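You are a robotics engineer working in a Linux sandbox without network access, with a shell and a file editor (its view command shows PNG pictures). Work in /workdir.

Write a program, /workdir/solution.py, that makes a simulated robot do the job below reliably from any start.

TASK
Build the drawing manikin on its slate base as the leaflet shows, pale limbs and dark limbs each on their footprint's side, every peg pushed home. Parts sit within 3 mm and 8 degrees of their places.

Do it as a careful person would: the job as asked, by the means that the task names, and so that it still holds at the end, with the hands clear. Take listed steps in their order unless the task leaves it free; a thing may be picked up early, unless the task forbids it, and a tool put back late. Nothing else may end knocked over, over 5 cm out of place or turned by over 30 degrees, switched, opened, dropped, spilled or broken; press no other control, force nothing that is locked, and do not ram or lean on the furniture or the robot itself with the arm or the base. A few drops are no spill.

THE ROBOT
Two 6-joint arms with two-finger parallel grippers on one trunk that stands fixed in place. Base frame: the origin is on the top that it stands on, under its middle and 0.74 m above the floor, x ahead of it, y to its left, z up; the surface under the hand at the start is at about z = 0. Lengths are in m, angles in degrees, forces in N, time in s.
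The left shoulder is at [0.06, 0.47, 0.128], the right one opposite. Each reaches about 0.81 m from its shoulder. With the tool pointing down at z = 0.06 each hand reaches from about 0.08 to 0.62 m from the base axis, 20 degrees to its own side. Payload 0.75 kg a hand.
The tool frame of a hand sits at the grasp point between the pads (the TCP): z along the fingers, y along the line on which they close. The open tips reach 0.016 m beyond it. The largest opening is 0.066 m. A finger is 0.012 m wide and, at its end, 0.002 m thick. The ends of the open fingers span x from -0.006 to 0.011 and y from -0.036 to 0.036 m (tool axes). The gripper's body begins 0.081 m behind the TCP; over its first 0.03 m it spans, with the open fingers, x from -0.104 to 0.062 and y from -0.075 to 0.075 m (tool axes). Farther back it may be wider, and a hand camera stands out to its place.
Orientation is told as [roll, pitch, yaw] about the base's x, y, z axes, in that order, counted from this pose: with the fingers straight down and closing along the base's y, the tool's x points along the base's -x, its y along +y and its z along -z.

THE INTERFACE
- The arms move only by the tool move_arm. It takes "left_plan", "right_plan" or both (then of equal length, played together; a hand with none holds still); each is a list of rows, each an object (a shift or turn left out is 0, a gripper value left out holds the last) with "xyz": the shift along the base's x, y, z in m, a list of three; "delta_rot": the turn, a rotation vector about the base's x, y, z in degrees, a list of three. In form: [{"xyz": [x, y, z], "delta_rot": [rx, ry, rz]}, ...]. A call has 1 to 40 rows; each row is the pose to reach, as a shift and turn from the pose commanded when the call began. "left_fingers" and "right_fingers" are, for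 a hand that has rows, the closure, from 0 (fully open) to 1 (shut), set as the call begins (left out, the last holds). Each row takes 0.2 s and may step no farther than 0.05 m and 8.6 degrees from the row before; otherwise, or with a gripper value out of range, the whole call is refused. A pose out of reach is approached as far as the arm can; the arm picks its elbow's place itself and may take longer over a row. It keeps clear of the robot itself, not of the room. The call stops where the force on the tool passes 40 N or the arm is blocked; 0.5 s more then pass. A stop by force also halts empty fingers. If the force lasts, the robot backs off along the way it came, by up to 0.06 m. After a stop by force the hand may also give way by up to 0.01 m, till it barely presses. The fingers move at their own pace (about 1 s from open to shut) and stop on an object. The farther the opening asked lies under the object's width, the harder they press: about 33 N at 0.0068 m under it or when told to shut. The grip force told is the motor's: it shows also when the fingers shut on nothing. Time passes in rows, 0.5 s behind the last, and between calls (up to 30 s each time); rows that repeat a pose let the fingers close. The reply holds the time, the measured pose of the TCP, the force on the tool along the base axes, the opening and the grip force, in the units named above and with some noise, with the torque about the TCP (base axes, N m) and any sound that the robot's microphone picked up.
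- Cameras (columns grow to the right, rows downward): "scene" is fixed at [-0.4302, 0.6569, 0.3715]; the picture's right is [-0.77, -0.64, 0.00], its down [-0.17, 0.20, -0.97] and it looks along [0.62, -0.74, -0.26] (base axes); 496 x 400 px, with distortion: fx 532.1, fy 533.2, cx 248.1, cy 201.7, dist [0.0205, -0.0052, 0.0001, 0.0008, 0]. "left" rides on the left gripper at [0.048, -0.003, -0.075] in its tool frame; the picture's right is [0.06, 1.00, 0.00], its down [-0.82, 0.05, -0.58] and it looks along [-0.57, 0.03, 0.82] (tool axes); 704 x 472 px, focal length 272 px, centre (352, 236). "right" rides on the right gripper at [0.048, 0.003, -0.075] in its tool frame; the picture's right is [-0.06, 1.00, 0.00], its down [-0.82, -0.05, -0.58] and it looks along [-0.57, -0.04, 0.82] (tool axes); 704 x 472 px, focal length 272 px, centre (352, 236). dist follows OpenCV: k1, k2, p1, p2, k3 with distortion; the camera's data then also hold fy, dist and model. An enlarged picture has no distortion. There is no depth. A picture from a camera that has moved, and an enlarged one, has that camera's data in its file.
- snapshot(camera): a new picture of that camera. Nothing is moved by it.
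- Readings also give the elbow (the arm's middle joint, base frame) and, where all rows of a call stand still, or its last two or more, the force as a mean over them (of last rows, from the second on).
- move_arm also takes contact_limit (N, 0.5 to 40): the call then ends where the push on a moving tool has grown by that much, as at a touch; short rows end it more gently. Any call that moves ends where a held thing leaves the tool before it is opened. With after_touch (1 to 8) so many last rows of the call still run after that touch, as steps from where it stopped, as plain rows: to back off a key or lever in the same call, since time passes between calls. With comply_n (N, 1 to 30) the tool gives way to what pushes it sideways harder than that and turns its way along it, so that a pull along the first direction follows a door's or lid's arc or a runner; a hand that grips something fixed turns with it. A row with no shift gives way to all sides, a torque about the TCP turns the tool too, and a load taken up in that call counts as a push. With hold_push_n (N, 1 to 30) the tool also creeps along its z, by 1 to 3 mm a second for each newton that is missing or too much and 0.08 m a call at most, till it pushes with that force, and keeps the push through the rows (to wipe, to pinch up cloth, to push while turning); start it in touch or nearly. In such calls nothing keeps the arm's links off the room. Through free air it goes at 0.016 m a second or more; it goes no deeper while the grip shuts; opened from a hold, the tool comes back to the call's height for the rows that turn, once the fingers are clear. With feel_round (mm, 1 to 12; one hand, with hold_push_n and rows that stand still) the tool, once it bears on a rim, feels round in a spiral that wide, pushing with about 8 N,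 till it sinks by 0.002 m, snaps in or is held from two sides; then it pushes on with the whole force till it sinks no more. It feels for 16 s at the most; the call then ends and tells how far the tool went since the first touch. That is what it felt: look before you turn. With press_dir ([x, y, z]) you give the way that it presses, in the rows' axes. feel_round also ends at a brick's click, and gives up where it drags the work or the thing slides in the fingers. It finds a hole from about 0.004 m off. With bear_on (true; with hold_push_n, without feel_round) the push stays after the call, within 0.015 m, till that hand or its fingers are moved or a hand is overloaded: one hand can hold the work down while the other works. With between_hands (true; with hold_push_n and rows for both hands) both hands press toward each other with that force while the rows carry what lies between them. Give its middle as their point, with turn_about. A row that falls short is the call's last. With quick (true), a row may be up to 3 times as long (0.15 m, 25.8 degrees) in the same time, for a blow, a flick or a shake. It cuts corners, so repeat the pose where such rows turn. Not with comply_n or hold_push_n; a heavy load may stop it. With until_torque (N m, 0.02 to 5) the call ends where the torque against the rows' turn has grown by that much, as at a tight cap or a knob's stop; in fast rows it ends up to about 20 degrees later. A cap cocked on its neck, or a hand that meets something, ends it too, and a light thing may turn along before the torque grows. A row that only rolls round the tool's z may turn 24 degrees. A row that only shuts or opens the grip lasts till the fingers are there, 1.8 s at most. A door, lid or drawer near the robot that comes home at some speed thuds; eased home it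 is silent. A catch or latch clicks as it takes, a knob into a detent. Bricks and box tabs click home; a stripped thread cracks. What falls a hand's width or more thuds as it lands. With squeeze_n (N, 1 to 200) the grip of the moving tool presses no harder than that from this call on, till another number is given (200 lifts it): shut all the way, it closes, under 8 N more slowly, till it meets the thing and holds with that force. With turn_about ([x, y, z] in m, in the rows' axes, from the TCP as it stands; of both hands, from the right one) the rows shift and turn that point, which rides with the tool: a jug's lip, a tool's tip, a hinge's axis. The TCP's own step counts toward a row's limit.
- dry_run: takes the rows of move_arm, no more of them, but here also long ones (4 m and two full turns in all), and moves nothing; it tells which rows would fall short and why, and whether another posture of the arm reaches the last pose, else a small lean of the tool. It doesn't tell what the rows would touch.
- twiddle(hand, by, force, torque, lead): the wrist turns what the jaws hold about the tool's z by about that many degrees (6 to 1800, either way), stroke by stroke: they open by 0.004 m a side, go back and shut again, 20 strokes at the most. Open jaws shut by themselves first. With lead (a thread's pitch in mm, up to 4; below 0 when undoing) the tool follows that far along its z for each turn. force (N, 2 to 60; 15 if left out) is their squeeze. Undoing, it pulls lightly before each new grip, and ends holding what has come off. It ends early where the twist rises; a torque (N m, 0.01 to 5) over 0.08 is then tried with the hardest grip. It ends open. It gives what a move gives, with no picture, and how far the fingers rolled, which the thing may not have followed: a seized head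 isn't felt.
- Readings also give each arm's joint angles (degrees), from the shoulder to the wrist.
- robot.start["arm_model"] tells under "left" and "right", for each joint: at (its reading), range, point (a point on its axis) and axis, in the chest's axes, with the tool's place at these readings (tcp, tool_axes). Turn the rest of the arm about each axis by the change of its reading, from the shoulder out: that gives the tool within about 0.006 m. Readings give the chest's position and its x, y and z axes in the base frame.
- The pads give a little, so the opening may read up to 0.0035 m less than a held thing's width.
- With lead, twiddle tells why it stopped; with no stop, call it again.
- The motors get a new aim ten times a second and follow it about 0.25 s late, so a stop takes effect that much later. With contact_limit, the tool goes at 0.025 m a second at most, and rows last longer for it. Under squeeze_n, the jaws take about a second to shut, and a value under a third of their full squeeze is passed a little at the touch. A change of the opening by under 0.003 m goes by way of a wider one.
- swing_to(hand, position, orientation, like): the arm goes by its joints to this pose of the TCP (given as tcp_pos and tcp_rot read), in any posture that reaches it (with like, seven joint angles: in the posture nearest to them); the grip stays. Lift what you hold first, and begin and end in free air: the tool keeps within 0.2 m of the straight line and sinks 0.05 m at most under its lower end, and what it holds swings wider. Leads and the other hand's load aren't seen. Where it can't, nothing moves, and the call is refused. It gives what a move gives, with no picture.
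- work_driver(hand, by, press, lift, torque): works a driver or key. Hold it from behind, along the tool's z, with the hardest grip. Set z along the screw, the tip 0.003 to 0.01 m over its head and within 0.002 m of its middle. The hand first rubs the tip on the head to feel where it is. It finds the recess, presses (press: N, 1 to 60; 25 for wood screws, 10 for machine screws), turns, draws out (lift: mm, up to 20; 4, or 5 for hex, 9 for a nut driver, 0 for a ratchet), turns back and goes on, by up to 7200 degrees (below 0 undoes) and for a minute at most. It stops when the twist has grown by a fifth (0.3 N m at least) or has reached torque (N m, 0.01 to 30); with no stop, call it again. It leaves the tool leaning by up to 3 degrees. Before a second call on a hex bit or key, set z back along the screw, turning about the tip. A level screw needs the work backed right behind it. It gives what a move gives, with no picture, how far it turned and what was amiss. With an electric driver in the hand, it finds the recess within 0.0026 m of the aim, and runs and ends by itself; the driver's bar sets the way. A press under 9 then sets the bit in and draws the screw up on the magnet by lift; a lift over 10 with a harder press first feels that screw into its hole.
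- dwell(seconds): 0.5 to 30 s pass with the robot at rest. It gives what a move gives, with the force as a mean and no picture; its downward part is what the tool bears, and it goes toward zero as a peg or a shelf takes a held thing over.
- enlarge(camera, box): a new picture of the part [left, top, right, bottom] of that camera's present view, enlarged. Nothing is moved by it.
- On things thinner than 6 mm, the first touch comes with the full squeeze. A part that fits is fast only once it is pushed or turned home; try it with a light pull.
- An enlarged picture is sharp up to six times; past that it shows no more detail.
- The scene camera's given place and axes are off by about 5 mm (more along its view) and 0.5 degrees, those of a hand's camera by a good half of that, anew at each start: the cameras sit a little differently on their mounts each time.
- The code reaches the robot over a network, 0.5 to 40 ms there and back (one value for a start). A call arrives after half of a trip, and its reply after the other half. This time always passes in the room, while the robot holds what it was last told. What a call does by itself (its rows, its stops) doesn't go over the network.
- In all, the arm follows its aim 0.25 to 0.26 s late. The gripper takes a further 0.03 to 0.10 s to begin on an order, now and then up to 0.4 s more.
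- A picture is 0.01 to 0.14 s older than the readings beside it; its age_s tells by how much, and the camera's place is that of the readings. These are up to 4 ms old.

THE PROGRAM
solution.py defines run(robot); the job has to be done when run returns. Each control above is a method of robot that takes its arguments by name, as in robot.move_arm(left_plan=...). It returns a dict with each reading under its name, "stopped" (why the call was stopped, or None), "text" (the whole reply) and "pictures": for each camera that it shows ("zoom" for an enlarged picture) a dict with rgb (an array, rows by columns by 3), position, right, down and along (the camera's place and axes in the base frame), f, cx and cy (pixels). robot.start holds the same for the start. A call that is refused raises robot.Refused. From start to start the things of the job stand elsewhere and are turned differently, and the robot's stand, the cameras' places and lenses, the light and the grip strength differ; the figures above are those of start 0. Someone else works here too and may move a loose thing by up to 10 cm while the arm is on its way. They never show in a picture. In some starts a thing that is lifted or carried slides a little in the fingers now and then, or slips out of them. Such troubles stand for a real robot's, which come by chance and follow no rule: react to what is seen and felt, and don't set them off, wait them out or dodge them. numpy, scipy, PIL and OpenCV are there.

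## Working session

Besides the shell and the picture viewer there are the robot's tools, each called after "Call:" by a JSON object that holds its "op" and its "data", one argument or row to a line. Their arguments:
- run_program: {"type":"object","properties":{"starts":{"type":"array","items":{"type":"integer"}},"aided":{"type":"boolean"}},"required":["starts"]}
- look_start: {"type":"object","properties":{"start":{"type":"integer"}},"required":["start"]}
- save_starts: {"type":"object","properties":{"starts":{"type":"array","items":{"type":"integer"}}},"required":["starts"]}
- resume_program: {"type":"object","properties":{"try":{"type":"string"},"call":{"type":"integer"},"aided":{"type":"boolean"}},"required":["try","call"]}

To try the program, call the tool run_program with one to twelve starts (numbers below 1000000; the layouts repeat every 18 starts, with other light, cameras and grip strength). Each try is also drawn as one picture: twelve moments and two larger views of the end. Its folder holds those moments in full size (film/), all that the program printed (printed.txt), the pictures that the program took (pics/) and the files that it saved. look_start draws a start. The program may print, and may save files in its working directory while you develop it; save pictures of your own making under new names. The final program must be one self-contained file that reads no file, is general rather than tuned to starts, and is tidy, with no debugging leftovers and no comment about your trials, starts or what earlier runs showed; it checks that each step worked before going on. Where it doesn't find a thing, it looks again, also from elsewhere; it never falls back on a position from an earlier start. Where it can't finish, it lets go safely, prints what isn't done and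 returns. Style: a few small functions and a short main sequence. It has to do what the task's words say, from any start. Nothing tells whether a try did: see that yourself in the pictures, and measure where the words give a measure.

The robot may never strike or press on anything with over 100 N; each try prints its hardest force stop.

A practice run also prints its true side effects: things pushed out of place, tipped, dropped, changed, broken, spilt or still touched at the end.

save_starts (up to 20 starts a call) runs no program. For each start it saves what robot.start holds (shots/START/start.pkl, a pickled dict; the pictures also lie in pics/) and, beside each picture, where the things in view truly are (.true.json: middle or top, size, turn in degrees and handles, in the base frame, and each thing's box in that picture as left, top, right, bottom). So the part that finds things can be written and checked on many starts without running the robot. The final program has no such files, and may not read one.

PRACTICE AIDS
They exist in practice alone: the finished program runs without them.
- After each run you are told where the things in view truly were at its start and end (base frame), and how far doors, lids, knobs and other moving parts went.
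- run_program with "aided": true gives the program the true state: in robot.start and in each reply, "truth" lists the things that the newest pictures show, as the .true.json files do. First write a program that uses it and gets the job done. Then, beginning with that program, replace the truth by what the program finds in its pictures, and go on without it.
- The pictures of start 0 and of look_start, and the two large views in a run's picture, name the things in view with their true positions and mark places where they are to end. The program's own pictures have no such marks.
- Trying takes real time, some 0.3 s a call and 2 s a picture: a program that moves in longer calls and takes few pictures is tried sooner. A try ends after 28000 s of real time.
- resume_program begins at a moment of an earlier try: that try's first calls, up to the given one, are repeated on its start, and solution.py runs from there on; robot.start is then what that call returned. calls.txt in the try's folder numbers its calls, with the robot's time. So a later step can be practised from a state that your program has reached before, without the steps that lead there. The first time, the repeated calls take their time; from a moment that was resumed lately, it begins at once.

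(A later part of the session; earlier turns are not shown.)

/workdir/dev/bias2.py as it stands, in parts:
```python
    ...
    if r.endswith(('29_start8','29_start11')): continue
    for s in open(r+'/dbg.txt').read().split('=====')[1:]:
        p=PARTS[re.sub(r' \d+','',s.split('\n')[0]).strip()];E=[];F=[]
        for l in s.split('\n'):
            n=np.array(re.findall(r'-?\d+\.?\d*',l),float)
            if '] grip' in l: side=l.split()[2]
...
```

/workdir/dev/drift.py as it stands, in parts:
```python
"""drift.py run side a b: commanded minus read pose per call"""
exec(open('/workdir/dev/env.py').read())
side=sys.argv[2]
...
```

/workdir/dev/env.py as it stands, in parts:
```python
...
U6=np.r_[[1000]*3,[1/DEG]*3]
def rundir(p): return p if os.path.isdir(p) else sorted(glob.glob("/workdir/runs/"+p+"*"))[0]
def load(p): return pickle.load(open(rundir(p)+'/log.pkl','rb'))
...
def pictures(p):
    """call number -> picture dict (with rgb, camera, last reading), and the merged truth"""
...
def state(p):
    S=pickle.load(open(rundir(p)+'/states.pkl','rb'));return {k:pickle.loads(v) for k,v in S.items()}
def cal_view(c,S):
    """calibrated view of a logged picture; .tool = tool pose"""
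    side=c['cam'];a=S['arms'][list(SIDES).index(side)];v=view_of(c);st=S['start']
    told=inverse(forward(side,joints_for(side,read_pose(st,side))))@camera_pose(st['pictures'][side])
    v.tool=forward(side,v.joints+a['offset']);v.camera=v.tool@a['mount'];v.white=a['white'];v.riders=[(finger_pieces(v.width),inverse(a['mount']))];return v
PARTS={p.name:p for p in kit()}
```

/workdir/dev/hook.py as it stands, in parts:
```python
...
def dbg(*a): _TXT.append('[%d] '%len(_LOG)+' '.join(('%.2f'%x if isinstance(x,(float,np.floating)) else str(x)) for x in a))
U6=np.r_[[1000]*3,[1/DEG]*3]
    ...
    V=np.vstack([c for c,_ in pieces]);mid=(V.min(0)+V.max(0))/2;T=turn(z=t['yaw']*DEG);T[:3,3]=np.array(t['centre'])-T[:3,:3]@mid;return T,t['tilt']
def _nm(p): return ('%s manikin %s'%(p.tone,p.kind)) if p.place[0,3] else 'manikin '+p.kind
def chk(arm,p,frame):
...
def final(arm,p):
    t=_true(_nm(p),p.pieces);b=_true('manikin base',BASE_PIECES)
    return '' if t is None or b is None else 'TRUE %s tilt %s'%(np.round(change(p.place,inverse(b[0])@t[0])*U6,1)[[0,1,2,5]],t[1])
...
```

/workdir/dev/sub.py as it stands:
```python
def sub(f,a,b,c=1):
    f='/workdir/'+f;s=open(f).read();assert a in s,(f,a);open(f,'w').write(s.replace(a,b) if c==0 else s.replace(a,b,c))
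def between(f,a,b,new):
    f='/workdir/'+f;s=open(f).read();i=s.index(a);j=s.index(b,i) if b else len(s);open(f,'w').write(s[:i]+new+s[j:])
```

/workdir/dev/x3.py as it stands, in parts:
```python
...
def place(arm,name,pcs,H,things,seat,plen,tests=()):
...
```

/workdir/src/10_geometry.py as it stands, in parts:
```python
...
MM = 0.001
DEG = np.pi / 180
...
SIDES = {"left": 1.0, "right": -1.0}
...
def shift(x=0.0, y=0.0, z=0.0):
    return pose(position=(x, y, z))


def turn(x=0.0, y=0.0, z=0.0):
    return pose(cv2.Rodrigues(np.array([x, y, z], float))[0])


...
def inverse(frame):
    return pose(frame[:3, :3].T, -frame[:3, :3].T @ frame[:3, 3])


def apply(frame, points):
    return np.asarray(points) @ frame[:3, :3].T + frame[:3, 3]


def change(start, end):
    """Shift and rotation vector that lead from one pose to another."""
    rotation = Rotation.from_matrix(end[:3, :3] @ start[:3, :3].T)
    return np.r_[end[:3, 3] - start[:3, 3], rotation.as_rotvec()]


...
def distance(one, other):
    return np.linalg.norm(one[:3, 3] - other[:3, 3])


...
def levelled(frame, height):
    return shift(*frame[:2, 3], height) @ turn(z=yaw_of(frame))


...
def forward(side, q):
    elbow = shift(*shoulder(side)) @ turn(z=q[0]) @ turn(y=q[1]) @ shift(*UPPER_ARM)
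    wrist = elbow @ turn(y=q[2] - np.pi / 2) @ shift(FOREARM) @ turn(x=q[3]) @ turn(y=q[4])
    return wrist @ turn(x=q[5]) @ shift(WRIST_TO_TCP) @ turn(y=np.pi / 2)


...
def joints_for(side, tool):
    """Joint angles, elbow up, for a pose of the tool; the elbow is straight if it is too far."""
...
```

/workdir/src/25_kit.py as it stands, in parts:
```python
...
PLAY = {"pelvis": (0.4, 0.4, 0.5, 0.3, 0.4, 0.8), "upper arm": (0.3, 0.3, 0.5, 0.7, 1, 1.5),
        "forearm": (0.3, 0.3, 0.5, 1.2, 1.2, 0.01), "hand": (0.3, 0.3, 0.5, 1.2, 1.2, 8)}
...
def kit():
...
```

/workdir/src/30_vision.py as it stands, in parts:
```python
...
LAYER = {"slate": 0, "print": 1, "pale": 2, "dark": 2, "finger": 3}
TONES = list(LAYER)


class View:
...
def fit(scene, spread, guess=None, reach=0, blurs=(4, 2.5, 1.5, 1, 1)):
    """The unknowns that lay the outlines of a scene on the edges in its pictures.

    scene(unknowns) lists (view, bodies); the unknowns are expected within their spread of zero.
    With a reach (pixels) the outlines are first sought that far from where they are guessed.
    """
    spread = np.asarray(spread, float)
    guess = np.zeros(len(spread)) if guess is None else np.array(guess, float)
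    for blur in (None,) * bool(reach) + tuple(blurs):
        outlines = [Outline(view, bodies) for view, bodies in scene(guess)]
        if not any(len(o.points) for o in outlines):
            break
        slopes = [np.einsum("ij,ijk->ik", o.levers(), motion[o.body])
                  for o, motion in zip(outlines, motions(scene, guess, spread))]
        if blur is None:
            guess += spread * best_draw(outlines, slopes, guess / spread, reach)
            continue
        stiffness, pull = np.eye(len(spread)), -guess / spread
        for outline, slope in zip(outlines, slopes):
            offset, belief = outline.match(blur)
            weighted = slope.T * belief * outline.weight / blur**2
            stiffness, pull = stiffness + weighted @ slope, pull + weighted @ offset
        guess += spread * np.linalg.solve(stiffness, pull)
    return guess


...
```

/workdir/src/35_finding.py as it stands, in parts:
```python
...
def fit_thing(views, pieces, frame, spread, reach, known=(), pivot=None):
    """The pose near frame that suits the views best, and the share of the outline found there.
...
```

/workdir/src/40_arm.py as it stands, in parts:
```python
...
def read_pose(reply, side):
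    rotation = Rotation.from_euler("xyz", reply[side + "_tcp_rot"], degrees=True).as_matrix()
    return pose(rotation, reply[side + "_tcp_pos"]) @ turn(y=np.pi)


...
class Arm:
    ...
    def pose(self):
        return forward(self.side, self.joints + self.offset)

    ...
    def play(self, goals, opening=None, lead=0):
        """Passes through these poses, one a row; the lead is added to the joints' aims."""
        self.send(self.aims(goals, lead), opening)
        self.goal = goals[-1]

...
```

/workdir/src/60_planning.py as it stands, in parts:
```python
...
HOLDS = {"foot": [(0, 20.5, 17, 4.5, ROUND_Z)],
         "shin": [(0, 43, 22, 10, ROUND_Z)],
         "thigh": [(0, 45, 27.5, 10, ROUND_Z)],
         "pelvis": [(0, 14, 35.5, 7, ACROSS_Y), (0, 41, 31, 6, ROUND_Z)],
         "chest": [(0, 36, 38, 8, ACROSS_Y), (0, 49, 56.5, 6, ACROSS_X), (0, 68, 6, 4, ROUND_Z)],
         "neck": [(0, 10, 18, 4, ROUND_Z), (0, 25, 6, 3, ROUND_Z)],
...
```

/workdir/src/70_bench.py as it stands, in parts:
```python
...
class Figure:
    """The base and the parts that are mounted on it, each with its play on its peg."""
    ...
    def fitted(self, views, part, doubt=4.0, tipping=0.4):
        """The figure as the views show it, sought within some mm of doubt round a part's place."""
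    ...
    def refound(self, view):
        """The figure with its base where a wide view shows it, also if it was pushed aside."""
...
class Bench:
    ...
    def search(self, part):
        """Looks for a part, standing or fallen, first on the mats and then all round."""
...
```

```bash
cd /workdir; cat > dev/bias3.py <<'E'
"""true minus believed offset of socket over peg (outward, y, z) before the touch"""
exec(open('/workdir/dev/env.py').read())
import collections
R=collections.defaultdict(list)
def nm(p): return ('%s manikin %s'%(p.tone,p.kind)) if p.place[0,3] else 'manikin '+p.kind
def mid(p): V=np.vstack([c for c,_ in p.pieces]);return (V.min(0)+V.max(0))/2
def tp(t,p): T=turn(z=t['yaw']*DEG);T[:3,3]=np.array(t['centre'])-T[:3,:3]@mid(p);return T
for r in sorted(g for a in sys.argv[1].split(',') for g in glob.glob('/workdir/runs/'+a+'*')):
    D=load(r);TT=[];T={t['name']:t for t in D['start']['truth']}
    for l in D['log']: T=dict(T,**{t['name']:t for t in l.get('reply',{}).get('truth',[])});TT.append(T)
    for s in open(r+'/dbg.txt').read().split('=====')[1:]:
        p=PARTS[re.sub(r' \d+','',s.split('\n')[0]).strip()];E=[]
        if p.carrier is None: continue
        for l in s.split('\n'):
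            n=np.array(re.findall(r'-?\d+\.?\d*',l),float)
            if 'MISSED' in l or 'TROUBLE' in l: break
            if '] grip' in l: side=l.split()[2]
            if '] down' in l and 0.8<n[3]-p.peg_length*1e3<12:
                T=TT[int(n[0])-1]
                if nm(p) not in T or nm(p.carrier) not in T or T[nm(p)]['centre'][2]<.06: continue
                seat=tp(T[nm(p.carrier)],p.carrier)@inverse(p.carrier.place)@p.place
                if p.kind=='pelvis': continue
                e=change(seat,tp(T[nm(p)],p))[:3]*1e3-n[1:4]
                E.append(apply(turn(z=-T['manikin base']['yaw']*DEG),e)*[-SIDES[side],1,1])
        if E and np.abs(np.mean(E,0)).max()<9:
            R[p.name].append(np.mean(E,0))
            if len(sys.argv)>2 and sys.argv[2] in p.name: print(r[-11:],p.name,np.mean(E,0),'MISS' if 'MISSED' in s or 'peg for' in s else '')
for k,v in R.items(): print('%15s'%k,len(v),np.mean(v,0),np.std(v,0))
E
python3 dev/bias3.py 029,028;python3 dev/bias3.py 032,033 hand
```

```text
      pale shin 18 [-0.13 -0.06  0.37] [0.42 0.39 0.46]
      dark shin 18 [-0.04 -0.    0.26] [0.83 1.2  0.33]
     pale thigh 18 [0.42 0.11 0.03] [0.69 0.53 0.93]
     dark thigh 18 [0.94 0.12 0.24] [0.61 1.   0.66]
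          chest 16 [ 0.36  0.2  -0.63] [0.97 0.96 0.8 ]
           neck 16 [ 1.09 -0.12 -0.79] [0.53 0.69 0.44]
 pale upper arm 8 [ 0.67  0.36 -0.59] [0.54 0.56 0.36]
 dark upper arm 7 [0.65 0.12 0.03] [0.75 0.98 0.55]
   pale forearm 8 [ 0.76  0.01 -0.36] [0.67 0.48 0.48]
   dark forearm 7 [ 0.56  0.16 -0.78] [0.65 0.79 0.98]
      pale hand 8 [ 0.27 -0.05  0.11] [0.64 0.24 0.59]
      dark hand 4 [ 0.39  0.4  -0.26] [0.58 0.56 0.8 ]
/032_start2 pale hand [-0.96  0.09  1.27] 
/032_start2 dark hand [1.59 0.19 1.42] 
/033_start0 pale hand [ 1.59 -0.46  1.54] 
/033_start0 dark hand [-0.55  0.28  0.1 ] MISS
/033_start1 pale hand [-0.29  0.4  -0.09] 
/033_start1 dark hand [-2.53 -0.35 -1.91] MISS
033_start11 pale hand [-0.09 -0.27  0.66] 
033_start11 dark hand [-0.09 -0.22  0.12] 
033_start12 pale hand [-0.55 -0.09  0.99] MISS
033_start12 dark hand [-0.58  0.44 -0.06] 
033_start15 pale hand [0.19 0.19 0.86] 
/033_start7 pale hand [-1.02  0.29 -0.24] 
/033_start7 dark hand [-0.54 -0.39  0.1 ] 
      pale shin 10 [-0.79  0.21  0.51] [0.34 0.29 0.28]
      dark shin 10 [-0.12 -0.05  0.25] [0.55 0.49 0.63]
     pale thigh 10 [-0.18  0.1   0.22] [0.51 0.35 0.56]
     dark thigh 10 [0.98 0.13 0.58] [0.68 0.45 0.89]
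          chest 10 [-0.32  0.25 -0.9 ] [0.92 0.37 1.26]
           neck 9 [ 0.23 -0.13 -0.34] [0.35 0.33 0.48]
 pale upper arm 9 [-0.21  0.07 -0.27] [0.32 0.52 0.23]
 dark upper arm 9 [0.48 0.09 0.31] [0.61 0.34 0.33]
   pale forearm 9 [ 0.61 -0.11 -0.42] [0.57 0.36 0.29]
   dark forearm 9 [ 0.46  0.01 -0.67] [0.46 0.63 1.5 ]
      pale hand 7 [-0.16  0.02  0.71] [0.82 0.29 0.61]
      dark hand 6 [-0.45 -0.01 -0.04] [1.2  0.32 0.97]
           head 1 [ 0.32  0.57 -0.31] [0. 0. 0.]
```

```bash
cd /workdir; cat > /tmp/q.py <<'E'
import pickle,cv2,numpy as np
O=pickle.load(open('/workdir/runs/033_start11/ov.pkl','rb'))
L=[cv2.imdecode(b,1)[::-1,::-1] for k,b in O if k==589]
print(len(L));cv2.imwrite('/tmp/b.png',np.hstack(L[-2:]))
E
python3 /tmp/q.py; grep -h "\] check" runs/033_start11/dbg.txt | cut -c1-260 | sed -n '9,17p'; grep -h offsets runs/033_start11/dbg.txt | tail -1
```

```text
4
[340] check [ 0.41 -0.17 -0.21  0.25  0.24  0.84] 0.76 0.85 TRUE [ 0.3  1.   0.8 69. ] tilt 0 pp(-0.2,0.3,0.2,0.8) pn(-0.1,-0.0,-0.0,0.0)
[385] check [ 0.27 -0.55 -0.4   0.25  0.03  1.43] 0.68 0.79  pp(0.0,0.2,0.1,1.4) ph(-0.4,0.0,-0.0,0.0)
[427] check [-0.04  0.73  0.05 -0.41  0.52  0.45] 0.71 0.82 TRUE [0.4 0.1 0.  0. ] tilt 1 pp(0.0,-0.0,0.2,1.1) pu(0.1,-0.4,0.7,-0.7)
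[466] check [ 0.24  0.73  0.03 -0.23  0.75 -0.08] 0.83 0.88 TRUE [0.8 0.5 0.  0. ] tilt 1 pp(0.1,-0.1,-0.1,0.5) pu(0.0,0.1,-0.0,0.1) du(0.1,-0.2,0.9,-0.6)
[499] check [-0.76 -0.78 -0.51 -0.31 -1.32  0.43] 0.73 0.82 TRUE [ -0.7   0.2  -0.7 -68. ] tilt 1 pp(-0.1,0.1,0.2,1.1) pu(0.2,0.2,0.9,-0.6) du(0.1,0.0,0.8,0.2) pf(-0.0,-0.2,-0.6,-0.0)
[533] check [ 0.66  1.04 -0.63 -0.06  0.9   0.29] 0.77 0.93 TRUE [  1.    0.7  -0.7 -21. ] tilt 1 pp(0.1,-0.1,-0.2,0.3) pu(0.2,0.3,0.6,0.3) du(-0.0,-0.0,1.0,-0.0) pf(0.0,-0.4,0.2,0.0) df(-0.1,0.1,0.1,0.0)
[572] check [-3.1   1.06  0.08 -0.36 -1.51  8.04] 0.70 0.82 TRUE [-0.6  1.1 -0.5  9. ] tilt 1 pp(0.0,-0.0,0.0,1.1) pu(0.4,0.6,0.5,-0.5) du(0.3,0.1,0.4,-0.4) pf(0.6,-0.9,-1.8,-0.0) df(-0.0,-0.4,0.2,0.0) ph(-0.5,1.3,0.7,7.4)
[589] check [-3.11  1.07  0.23 -0.38 -1.56  0.82] 0.70 0.83 TRUE [ 0.   0.2 -0.5  1. ] tilt 1 pp(0.0,-0.0,0.0,1.0) pu(0.4,0.6,0.5,-0.4) du(0.3,0.1,0.5,-0.5) pf(0.7,-1.1,-1.9,0.0) df(0.0,-0.5,0.3,0.0) ph(-0.4,1.3,0.9,0.2)
[605] check [-3.23  0.58  0.25 -0.16 -1.65 -0.26] 0.69 0.83 TRUE [ 0.   0.2 -0.5  0. ] tilt 1 pp(0.1,0.0,0.0,1.0) pu(0.4,0.5,0.5,-0.4) du(0.3,0.0,0.3,-0.3) pf(0.6,-0.8,-1.9,0.0) df(0.0,-0.6,0.3,0.0) ph(-0.3,1.2,0.8,-0.9)
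[35] offsets [158.97  11.9 ] [-70.81   1.31  -0.14  -0.13  -1.44   2.14   3.33   1.07   0.63  -0.22  -0.89  -2.3   -0.41] 1.14
```

View /tmp/b.png

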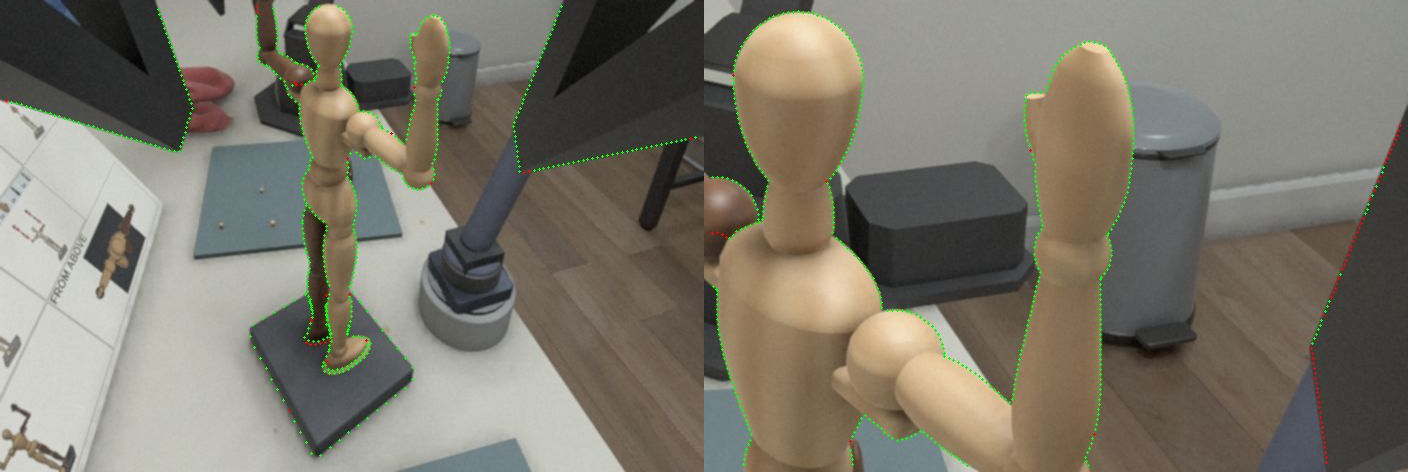

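```bash
cd /workdir; cat > /tmp/e.py <<'E'
exec(open('/workdir/dev/sub.py').read())
sub('src/30_vision.py','''            weighted = slope.T * belief * outline.weight / blur**2
            stiffness, pull = stiffness + weighted @ slope, pull + weighted @ offset
''','''            weight = belief * outline.weight / blur**2
            # Blur and gloss make a body look a little fatter or thinner; that is not its distance.
            member = outline.body[:, None] == np.unique(outline.body)
            swell = (weight * slope.T) @ member / (weight @ member + 1 / SWELL**2)
            weighted = weight * (slope.T - swell @ member.T)
            stiffness, pull = stiffness + weighted @ slope, pull + weighted @ offset
''')
sub('src/30_vision.py','''TONES = list(LAYER)
''','''TONES = list(LAYER)
SWELL = 0.5  # pixels by which all of a body's outline may be off, outward or inward
''')
E
python3 /tmp/e.py
cat > dev/replay.py <<'E'
"""offline replay of the estimators on logged pictures"""
exec(open('/workdir/dev/env.py').read())
import collections
def dbg(*a): pass
def nm(p): return ('%s manikin %s'%(p.tone,p.kind)) if p.place[0,3] else 'manikin '+p.kind
def mid(p): V=np.vstack([c for c,_ in p.pieces]);return (V.min(0)+V.max(0))/2
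def tp(t,p): T=turn(z=t['yaw']*DEG);T[:3,3]=np.array(t['centre'])-T[:3,:3]@mid(p);return T
def segments(prefixes,kinds):
    for r in sorted(g for a in prefixes.split(',') for g in glob.glob('/workdir/runs/'+a+'*')):
        P,_,D=pictures(r);TT=[];T={t['name']:t for t in D['start']['truth']};ST=state(r);done=set()
        for l in D['log']: T=dict(T,**{t['name']:t for t in l.get('reply',{}).get('truth',[])});TT.append(T)
        for s in open(r+'/dbg.txt').read().split('=====')[1:]:
            name,k=s.split('\n')[0].strip().rsplit(' ',1);S=ST[int(k)];parts=kit();p=[x for x in parts if x.name==name][0]
            if p.kind not in kinds or name in done: continue
            C=collections.defaultdict(list)
            for l in s.split('\n')[1:]:
                if not l.startswith('[') or len(l.split())<2: continue
                C[l.split()[1]].append(int(l[1:l.index(']')]))
                if '] grip' in l: side=l.split()[2]
            if len(C['figure'])<2 or len(C['locate'])!=2 or C['seen']: continue
            done.add(name)
            for x,d in zip(parts,S['parts']): x.pose=d['pose'];x.mounted=parts.index(x)<parts.index(p)
            for x in parts:
                if x.mounted: x.pose=None
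            a=S['arms'][list(SIDES).index(side)]
            yield dict(r=r,P=P,S=S,C=C,parts=parts,p=p,side=side,TT=TT,text=s,view=lambda n:cal_view(P[n],S),mount=a['mount'],
                tool=lambda n:forward(side,joints_for(side,read_pose(D['log'][n-1]['reply'],side))+a['offset']))
def error(g,seat,held):
    p=g['p'];E=[]
    for n in g['C']['down']:
        m=change(seat,g['tool'](n)@held)[:3]*1e3;T=g['TT'][n-1]
        if m[2]-p.peg_length*1e3<1 or nm(p) not in T or nm(p.carrier) not in T: break
        e=change(tp(T[nm(p.carrier)],p.carrier)@inverse(p.carrier.place)@p.place,tp(T[nm(p)],p))[:3]*1e3-m
        E.append(apply(turn(z=-T['manikin base']['yaw']*DEG),e)*[-SIDES[g['side']],1,1])
    return np.mean(E,0) if E else np.full(3,np.nan)
E
cat > /tmp/r1.py <<'E'
exec(open('/workdir/dev/replay.py').read())
R=collections.defaultdict(list)
for g in segments(sys.argv[1],('hand','forearm','thigh','chest','upper arm')):
    p=g['p'];C=g['C'];V=[g['view'](n) for n in C['locate']];tool=g['tool'](C['width'][0]);h=HOLDS[p.kind][0];pt=MM*np.array([h[0],0,h[1]])
    for SWELL in (1e-4,0.5):
        f1=fit_thing(V[:1],p.pieces,p.pose,(5,5,2.5,.2,.2,5),60)[0];H={}
        for key,vs in (('one',V[1:]),('two',V)):
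            f=fit_thing(vs,p.pieces,f1,(2,2,2.5,.2,.2,2),60 if key=='one' else 20)[0];held=inverse(tool)@f;H[key]=shift(y=-apply(held,pt)[1])@held
        W=[g['view'](n) for n in C['figure'][:2]]
        fig=Figure(g['parts'],levelled(g['S']['base'],0))
        for key,src,sp in (('one+refit','one',(1.2,.4,1.2,1.2,1.5,1.2)),('two+tight','two',(.15,.3,.15,1.2,.5,1.2))):
            held=H[src]
            for w in W: held=inverse(w.tool)@fit_thing([w],p.pieces,w.tool@held,sp,24,(),w.tool@shift(*apply(held,pt)))[0]
            H[key]=held
        for w in W: w.riders.append((p.pieces,inverse(g['mount'])@held))
        fig=fig.fitted(W[:1],p).fitted(W,p)
        for k,held in H.items(): R[p.name,SWELL,k].append(error(g,fig.seat(p),held))
pickle.dump(dict(R),open('/tmp/r1_%s.pkl'%sys.argv[2],'wb'))
E
export OMP_NUM_THREADS=1 OPENBLAS_NUM_THREADS=1; (timeout 3000 python3 /tmp/r1.py 032,033 a > /tmp/r1a.txt 2>&1 &); time timeout 570 python3 /tmp/r1.py 029_start0,029_start14,029_start3,029_start4,029_start5 b; cat /tmp/r1a.txt
```

```text
Traceback (most recent call last):
  File "/tmp/r1.py", line 10, in <module>
    fig=Figure(g['parts'],levelled(g['S']['base'],0))
                                   ~~~~~~^^^^^^^^
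KeyError: 'base'

real	0m2.201s
user	0m1.806s
sys	0m0.184s
```

```bash
cd /workdir; python3 -c "
exec(open('dev/env.py').read())
S=list(state('029_start0').values())[3];print(S.keys(),S['parts'][0].keys(),S['arms'][0].keys(),type(S.get('figure')))"
```

```text
dict_keys(['arms', 'parts', 'bench', 'truth', 'start']) dict_keys(['pose', 'home']) dict_keys(['offset', 'white', 'command', 'goal', 'mount']) <class 'NoneType'>
```

```bash
cd /workdir; python3 -c "
exec(open('dev/env.py').read())
S=list(state('029_start0').values())[3];print(S['bench'].keys())"; sed -i "s/;S=ST\[int(k)\];/;S=ST[int(k)];S.update(S.get('bench',{}));/" dev/replay.py
cat > /tmp/r2.py <<'E'
import pickle,glob,numpy as np,collections
np.set_printoptions(precision=2,suppress=True,linewidth=200,floatmode='fixed',sign=' ')
R=collections.defaultdict(list)
for f in glob.glob('/tmp/r1_*.pkl'):
    for k,v in pickle.load(open(f,'rb')).items(): R[k]+=v
names=list(dict.fromkeys(k[0] for k in R));opts=list(dict.fromkeys(k[1:] for k in R))
print(opts)
for n in names:
    print('%15s'%n,len(R[(n,)+opts[0]]),*['%5.2f+-%.2f'%(np.nanmedian(v[:,0]),np.nanstd(np.clip(v[:,0],-3,3))) for v in (np.array(R[(n,)+o]) for o in opts)])
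print(' '*18,*['%11.2f'%np.nanstd(np.clip(np.concatenate([np.array(R[(n,)+o])[:,0] for n in names]),-3,3)) for o in opts])
E
export OMP_NUM_THREADS=1 OPENBLAS_NUM_THREADS=1;time timeout 570 python3 /tmp/r1.py 029_start0,029_start14,029_start3,029_start4,029_start5 b; cat /tmp/r1a.txt; ls /tmp/r1_*; python3 /tmp/r2.py
```

```text
dict_keys(['base'])
/tmp/r1_b.pkl
[(0.0001, 'one'), (0.0001, 'two'), (0.0001, 'one+refit'), (0.0001, 'two+tight'), (0.5, 'one'), (0.5, 'two'), (0.5, 'one+refit'), (0.5, 'two+tight')]
     pale thigh 5  0.32+-1.19 -0.20+-1.22  0.20+-0.58  0.27+-0.71 -0.26+-1.28 -0.56+-1.03 -0.15+-0.61 -0.68+-0.63
     dark thigh 5  0.35+-0.61  0.22+-0.67  0.84+-0.76  1.00+-0.65  0.08+-0.85  0.07+-0.97  0.70+-0.84  0.23+-0.87
          chest 5  0.05+-0.65  0.39+-0.86 -0.29+-0.47 -0.00+-0.49 -0.01+-0.27  0.24+-0.51 -0.49+-0.57  0.03+-0.29
 pale upper arm 5  0.31+-1.22  0.11+-1.34  0.11+-1.16  0.08+-1.19  0.42+-1.17  0.27+-1.23  0.01+-1.23  0.23+-1.19
 dark upper arm 5  0.98+-0.83  0.35+-0.40  0.42+-1.06  0.29+-0.10  0.71+-1.06 -0.31+-0.49  0.30+-1.16 -0.07+-0.33
   pale forearm 5  0.08+-0.64 -0.20+-0.50  0.59+-0.94  0.27+-0.79 -0.05+-0.45 -0.46+-0.29  0.58+-0.70 -0.10+-0.37
   dark forearm 5  0.71+-0.38  0.58+-0.49  0.24+-0.45  0.38+-0.45  0.87+-0.72  0.87+-0.49  0.57+-0.55  0.62+-0.52
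      pale hand 5 -0.75+-0.82 -1.14+-1.26 -0.12+-0.82 -1.50+-1.11 -0.45+-0.80 -1.24+-1.13  0.03+-0.76 -1.29+-1.05
      dark hand 5 -24.69+-1.46 -25.92+-1.23 -24.28+-1.41 -25.79+-1.21 -24.00+-1.52 -48.57+-1.32 -24.33+-1.33 -48.52+-1.12
                          1.23        1.28        1.11        1.19        1.23        1.18        1.15        1.09
real	3m20.933s
user	3m8.067s
sys	0m1.349s
```

```bash
cd /workdir; while pgrep -f r1.py >/dev/null; do sleep 5; done; cat /tmp/r1a.txt; mv /tmp/r1_b.pkl /tmp/r1b.keep; python3 /tmp/r2.py
```

```text
[(0.0001, 'one'), (0.0001, 'two'), (0.0001, 'one+refit'), (0.0001, 'two+tight'), (0.5, 'one'), (0.5, 'two'), (0.5, 'one+refit'), (0.5, 'two+tight')]
     pale thigh 10 -0.40+-0.65 -0.31+-0.60 -0.25+-0.52 -0.09+-0.66 -0.70+-0.68 -0.60+-0.73 -0.37+-0.57 -0.22+-0.69
     dark thigh 10  1.42+-0.67  1.20+-0.58  0.91+-0.74  1.07+-0.71  1.13+-0.85  0.83+-0.60  0.83+-0.77  0.73+-0.55
          chest 9 -0.23+-0.83 -0.10+-0.80 -0.12+-0.89 -0.09+-0.86  0.05+-0.71  0.10+-0.68 -0.43+-0.77 -0.07+-0.64
 pale upper arm 9 -0.20+-0.35 -0.22+-0.31 -0.07+-0.33 -0.10+-0.31 -0.11+-0.44 -0.06+-0.50 -0.51+-0.41 -0.23+-0.43
 dark upper arm 9  1.25+-0.90  1.05+-0.50  0.70+-0.60  0.71+-0.46  0.72+-0.95  0.35+-0.73  0.28+-0.72  0.26+-0.52
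   pale forearm 9  0.52+-0.68 -0.08+-0.67  0.64+-0.61  0.24+-0.57  0.52+-0.75  0.04+-0.76  0.62+-0.66  0.29+-0.69
   dark forearm 8  0.07+-0.50  0.38+-0.59 -0.04+-0.47  0.38+-0.54  0.52+-0.56  0.95+-0.68  0.63+-0.43  0.85+-0.60
      pale hand 8 -0.48+-0.64 -0.46+-0.65 -0.34+-0.69 -0.39+-0.63 -0.54+-0.59 -0.72+-0.78 -0.56+-0.57 -0.73+-0.84
      dark hand 5 -0.12+-0.95 -0.01+-0.66 -0.22+-1.33  0.08+-0.68  0.29+-1.08  0.24+-0.80  0.07+-0.91  0.37+-0.65
                          0.91        0.82        0.80        0.78        0.89        0.85        0.80        0.79
```

```bash
cd /workdir; cat > /tmp/r3.py <<'E'
exec(open('/workdir/dev/replay.py').read())
OPT=[(1e-4,0),(0.5,0),(0.5,1)]
P0=dict(PLAY);P1={"pelvis": (0.3, 0.3, 0.2, 0.3, 0.4, 0.8), "upper arm": (0.15, 0.15, 0.2, 0.5, 0.7, 1.5),
        "forearm": (0.15, 0.15, 0.2, 0.5, 0.5, 0.01), "hand": (0.15, 0.15, 0.2, 0.7, 0.7, 8)}
for g in segments('032,033',('hand',)):
    p=g['p'];C=g['C']
    if not C['check'] or p.tone!=sys.argv[1]: continue
    n=C['check'][0];V=[g['view'](n-1),g['view'](n)];out=[]
    for SWELL,k in OPT:
        PLAY.update(P1 if k else P0)
        f=Figure(g['parts'],g['S']['base']).refound(g['view'](n-2)).fitted(V,p,3,1)
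        off=inverse(f.base)@f.pose(p);e=change(p.place@shift(*p.middle),off@shift(*p.middle))*U6;out.append(np.round(np.r_[e[[0,1,2,5]],f.play[p][2]*1e3],1))
    print(g['r'][-8:],p.tone,*out,re.search(r'check.*(TRUE.*?\])',g['text']).group(1),flush=True)
E
export OMP_NUM_THREADS=1 OPENBLAS_NUM_THREADS=1; python3 /tmp/r3.py pale > /tmp/p.txt & python3 /tmp/r3.py dark; wait; cat /tmp/p.txt
```

```text
Traceback (most recent call last):
  File "/tmp/r3.py", line 12, in <module>
    off=inverse(f.base)@f.pose(p);e=change(p.place@shift(*p.middle),off@shift(*p.middle))*U6;out.append(np.round(np.r_[e[[0,1,2,5]],f.play[p][2]*1e3],1))
                                                                                                                                    ~~~~~~^^^
KeyError: <__main__.Part object at 0x7f61108f7200>
Traceback (most recent call last):
  File "/tmp/r3.py", line 12, in <module>
    off=inverse(f.base)@f.pose(p);e=change(p.place@shift(*p.middle),off@shift(*p.middle))*U6;out.append(np.round(np.r_[e[[0,1,2,5]],f.play[p][2]*1e3],1))
                                                                                                                                    ~~~~~~^^^
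KeyError: <__main__.Part object at 0x7f308059a3f0>
```

```bash
cd /workdir; sed -i "s/    n=C\['check'\]\[0\];/    p.mounted=True;n=C['check'][0];/" /tmp/r3.py; export OMP_NUM_THREADS=1 OPENBLAS_NUM_THREADS=1; python3 /tmp/r3.py pale > /tmp/p.txt & python3 /tmp/r3.py dark; wait; cat /tmp/p.txt
```

```text
2_start2 dark [ 1.3  1.7 -0.8 -3.2 -0.1] [ 1.6  1.4 -0.7 -2.8 -0.1] [ 1.7  1.2 -0.7 -2.8 -0.2] TRUE [ 0.5  2.2 -0.5 -3. ]
_start11 dark [ 1.8  0.9 -0.6 -1.5 -0.1] [ 1.5  1.1 -0.8 -1.2 -0.1] [ 1.4  1.1 -0.8 -1.2 -0.1] TRUE [ 1.3  0.4 -0.5 -1. ]
3_start7 dark [ 2.2  1.1 -0.9  0.3 -0.2] [ 2.   1.  -0.9  0.6 -0.1] [ 1.9  0.9 -1.   0.6 -0.1] TRUE [ 0.9  0.5 -0.5 -1. ]
2_start2 pale [-1.8  0.5 -0.8  3.7 -0.2] [-1.6  0.6 -1.   3.4 -0.1] [-1.6  0.7 -0.9  3.5 -0.1] TRUE [-1.4 -0.5 -0.5  5. ]
3_start0 pale [-2.9 -0.1  0.3 -1.  -0.4] [-1.9 -1.4 -0.4 -1.3 -0.1] [-1.5 -1.9 -0.7 -1.2 -0.2] TRUE [-1.6  0.4 -0.5 -1. ]
3_start1 pale [-1.   0.6 -1.   0.9 -0.1] [-1.1  0.3 -0.9  0.9 -0.1] [-1.2  0.1 -0.9  0.9 -0.1] TRUE [-1.  -1.2 -0.5  2. ]
_start11 pale [-3.1  1.   0.1  8.1 -0.5] [-2.2 -0.1 -0.7  8.  -0.2] [-1.7 -0.6 -1.   8.1 -0.2] TRUE [-0.6  1.1 -0.5  9. ]
_start12 pale [-2.2  0.4 -0.8  1.3 -0.2] [-1.6  1.1 -0.9  1.  -0.1] [-1.7  1.  -1.1  1.  -0.1] TRUE [-1.5  0.8 -0.5  1. ]
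_start15 pale [-2.8 -0.1 -0.7  0.5 -0.6] [-2.1 -0.8 -1.3  0.6 -0.3] [-1.8 -0.9 -1.3  0.6 -0.4] TRUE [-0.9 -0.3 -0.5  0. ]
3_start7 pale [-2.3  0.4 -0.7 -2.7  0. ] [-2.1  0.7 -0.9 -2.6  0.1] [-2.   0.7 -1.  -2.6  0.1] TRUE [-1.3  0.5 -0.5 -2. ]
```

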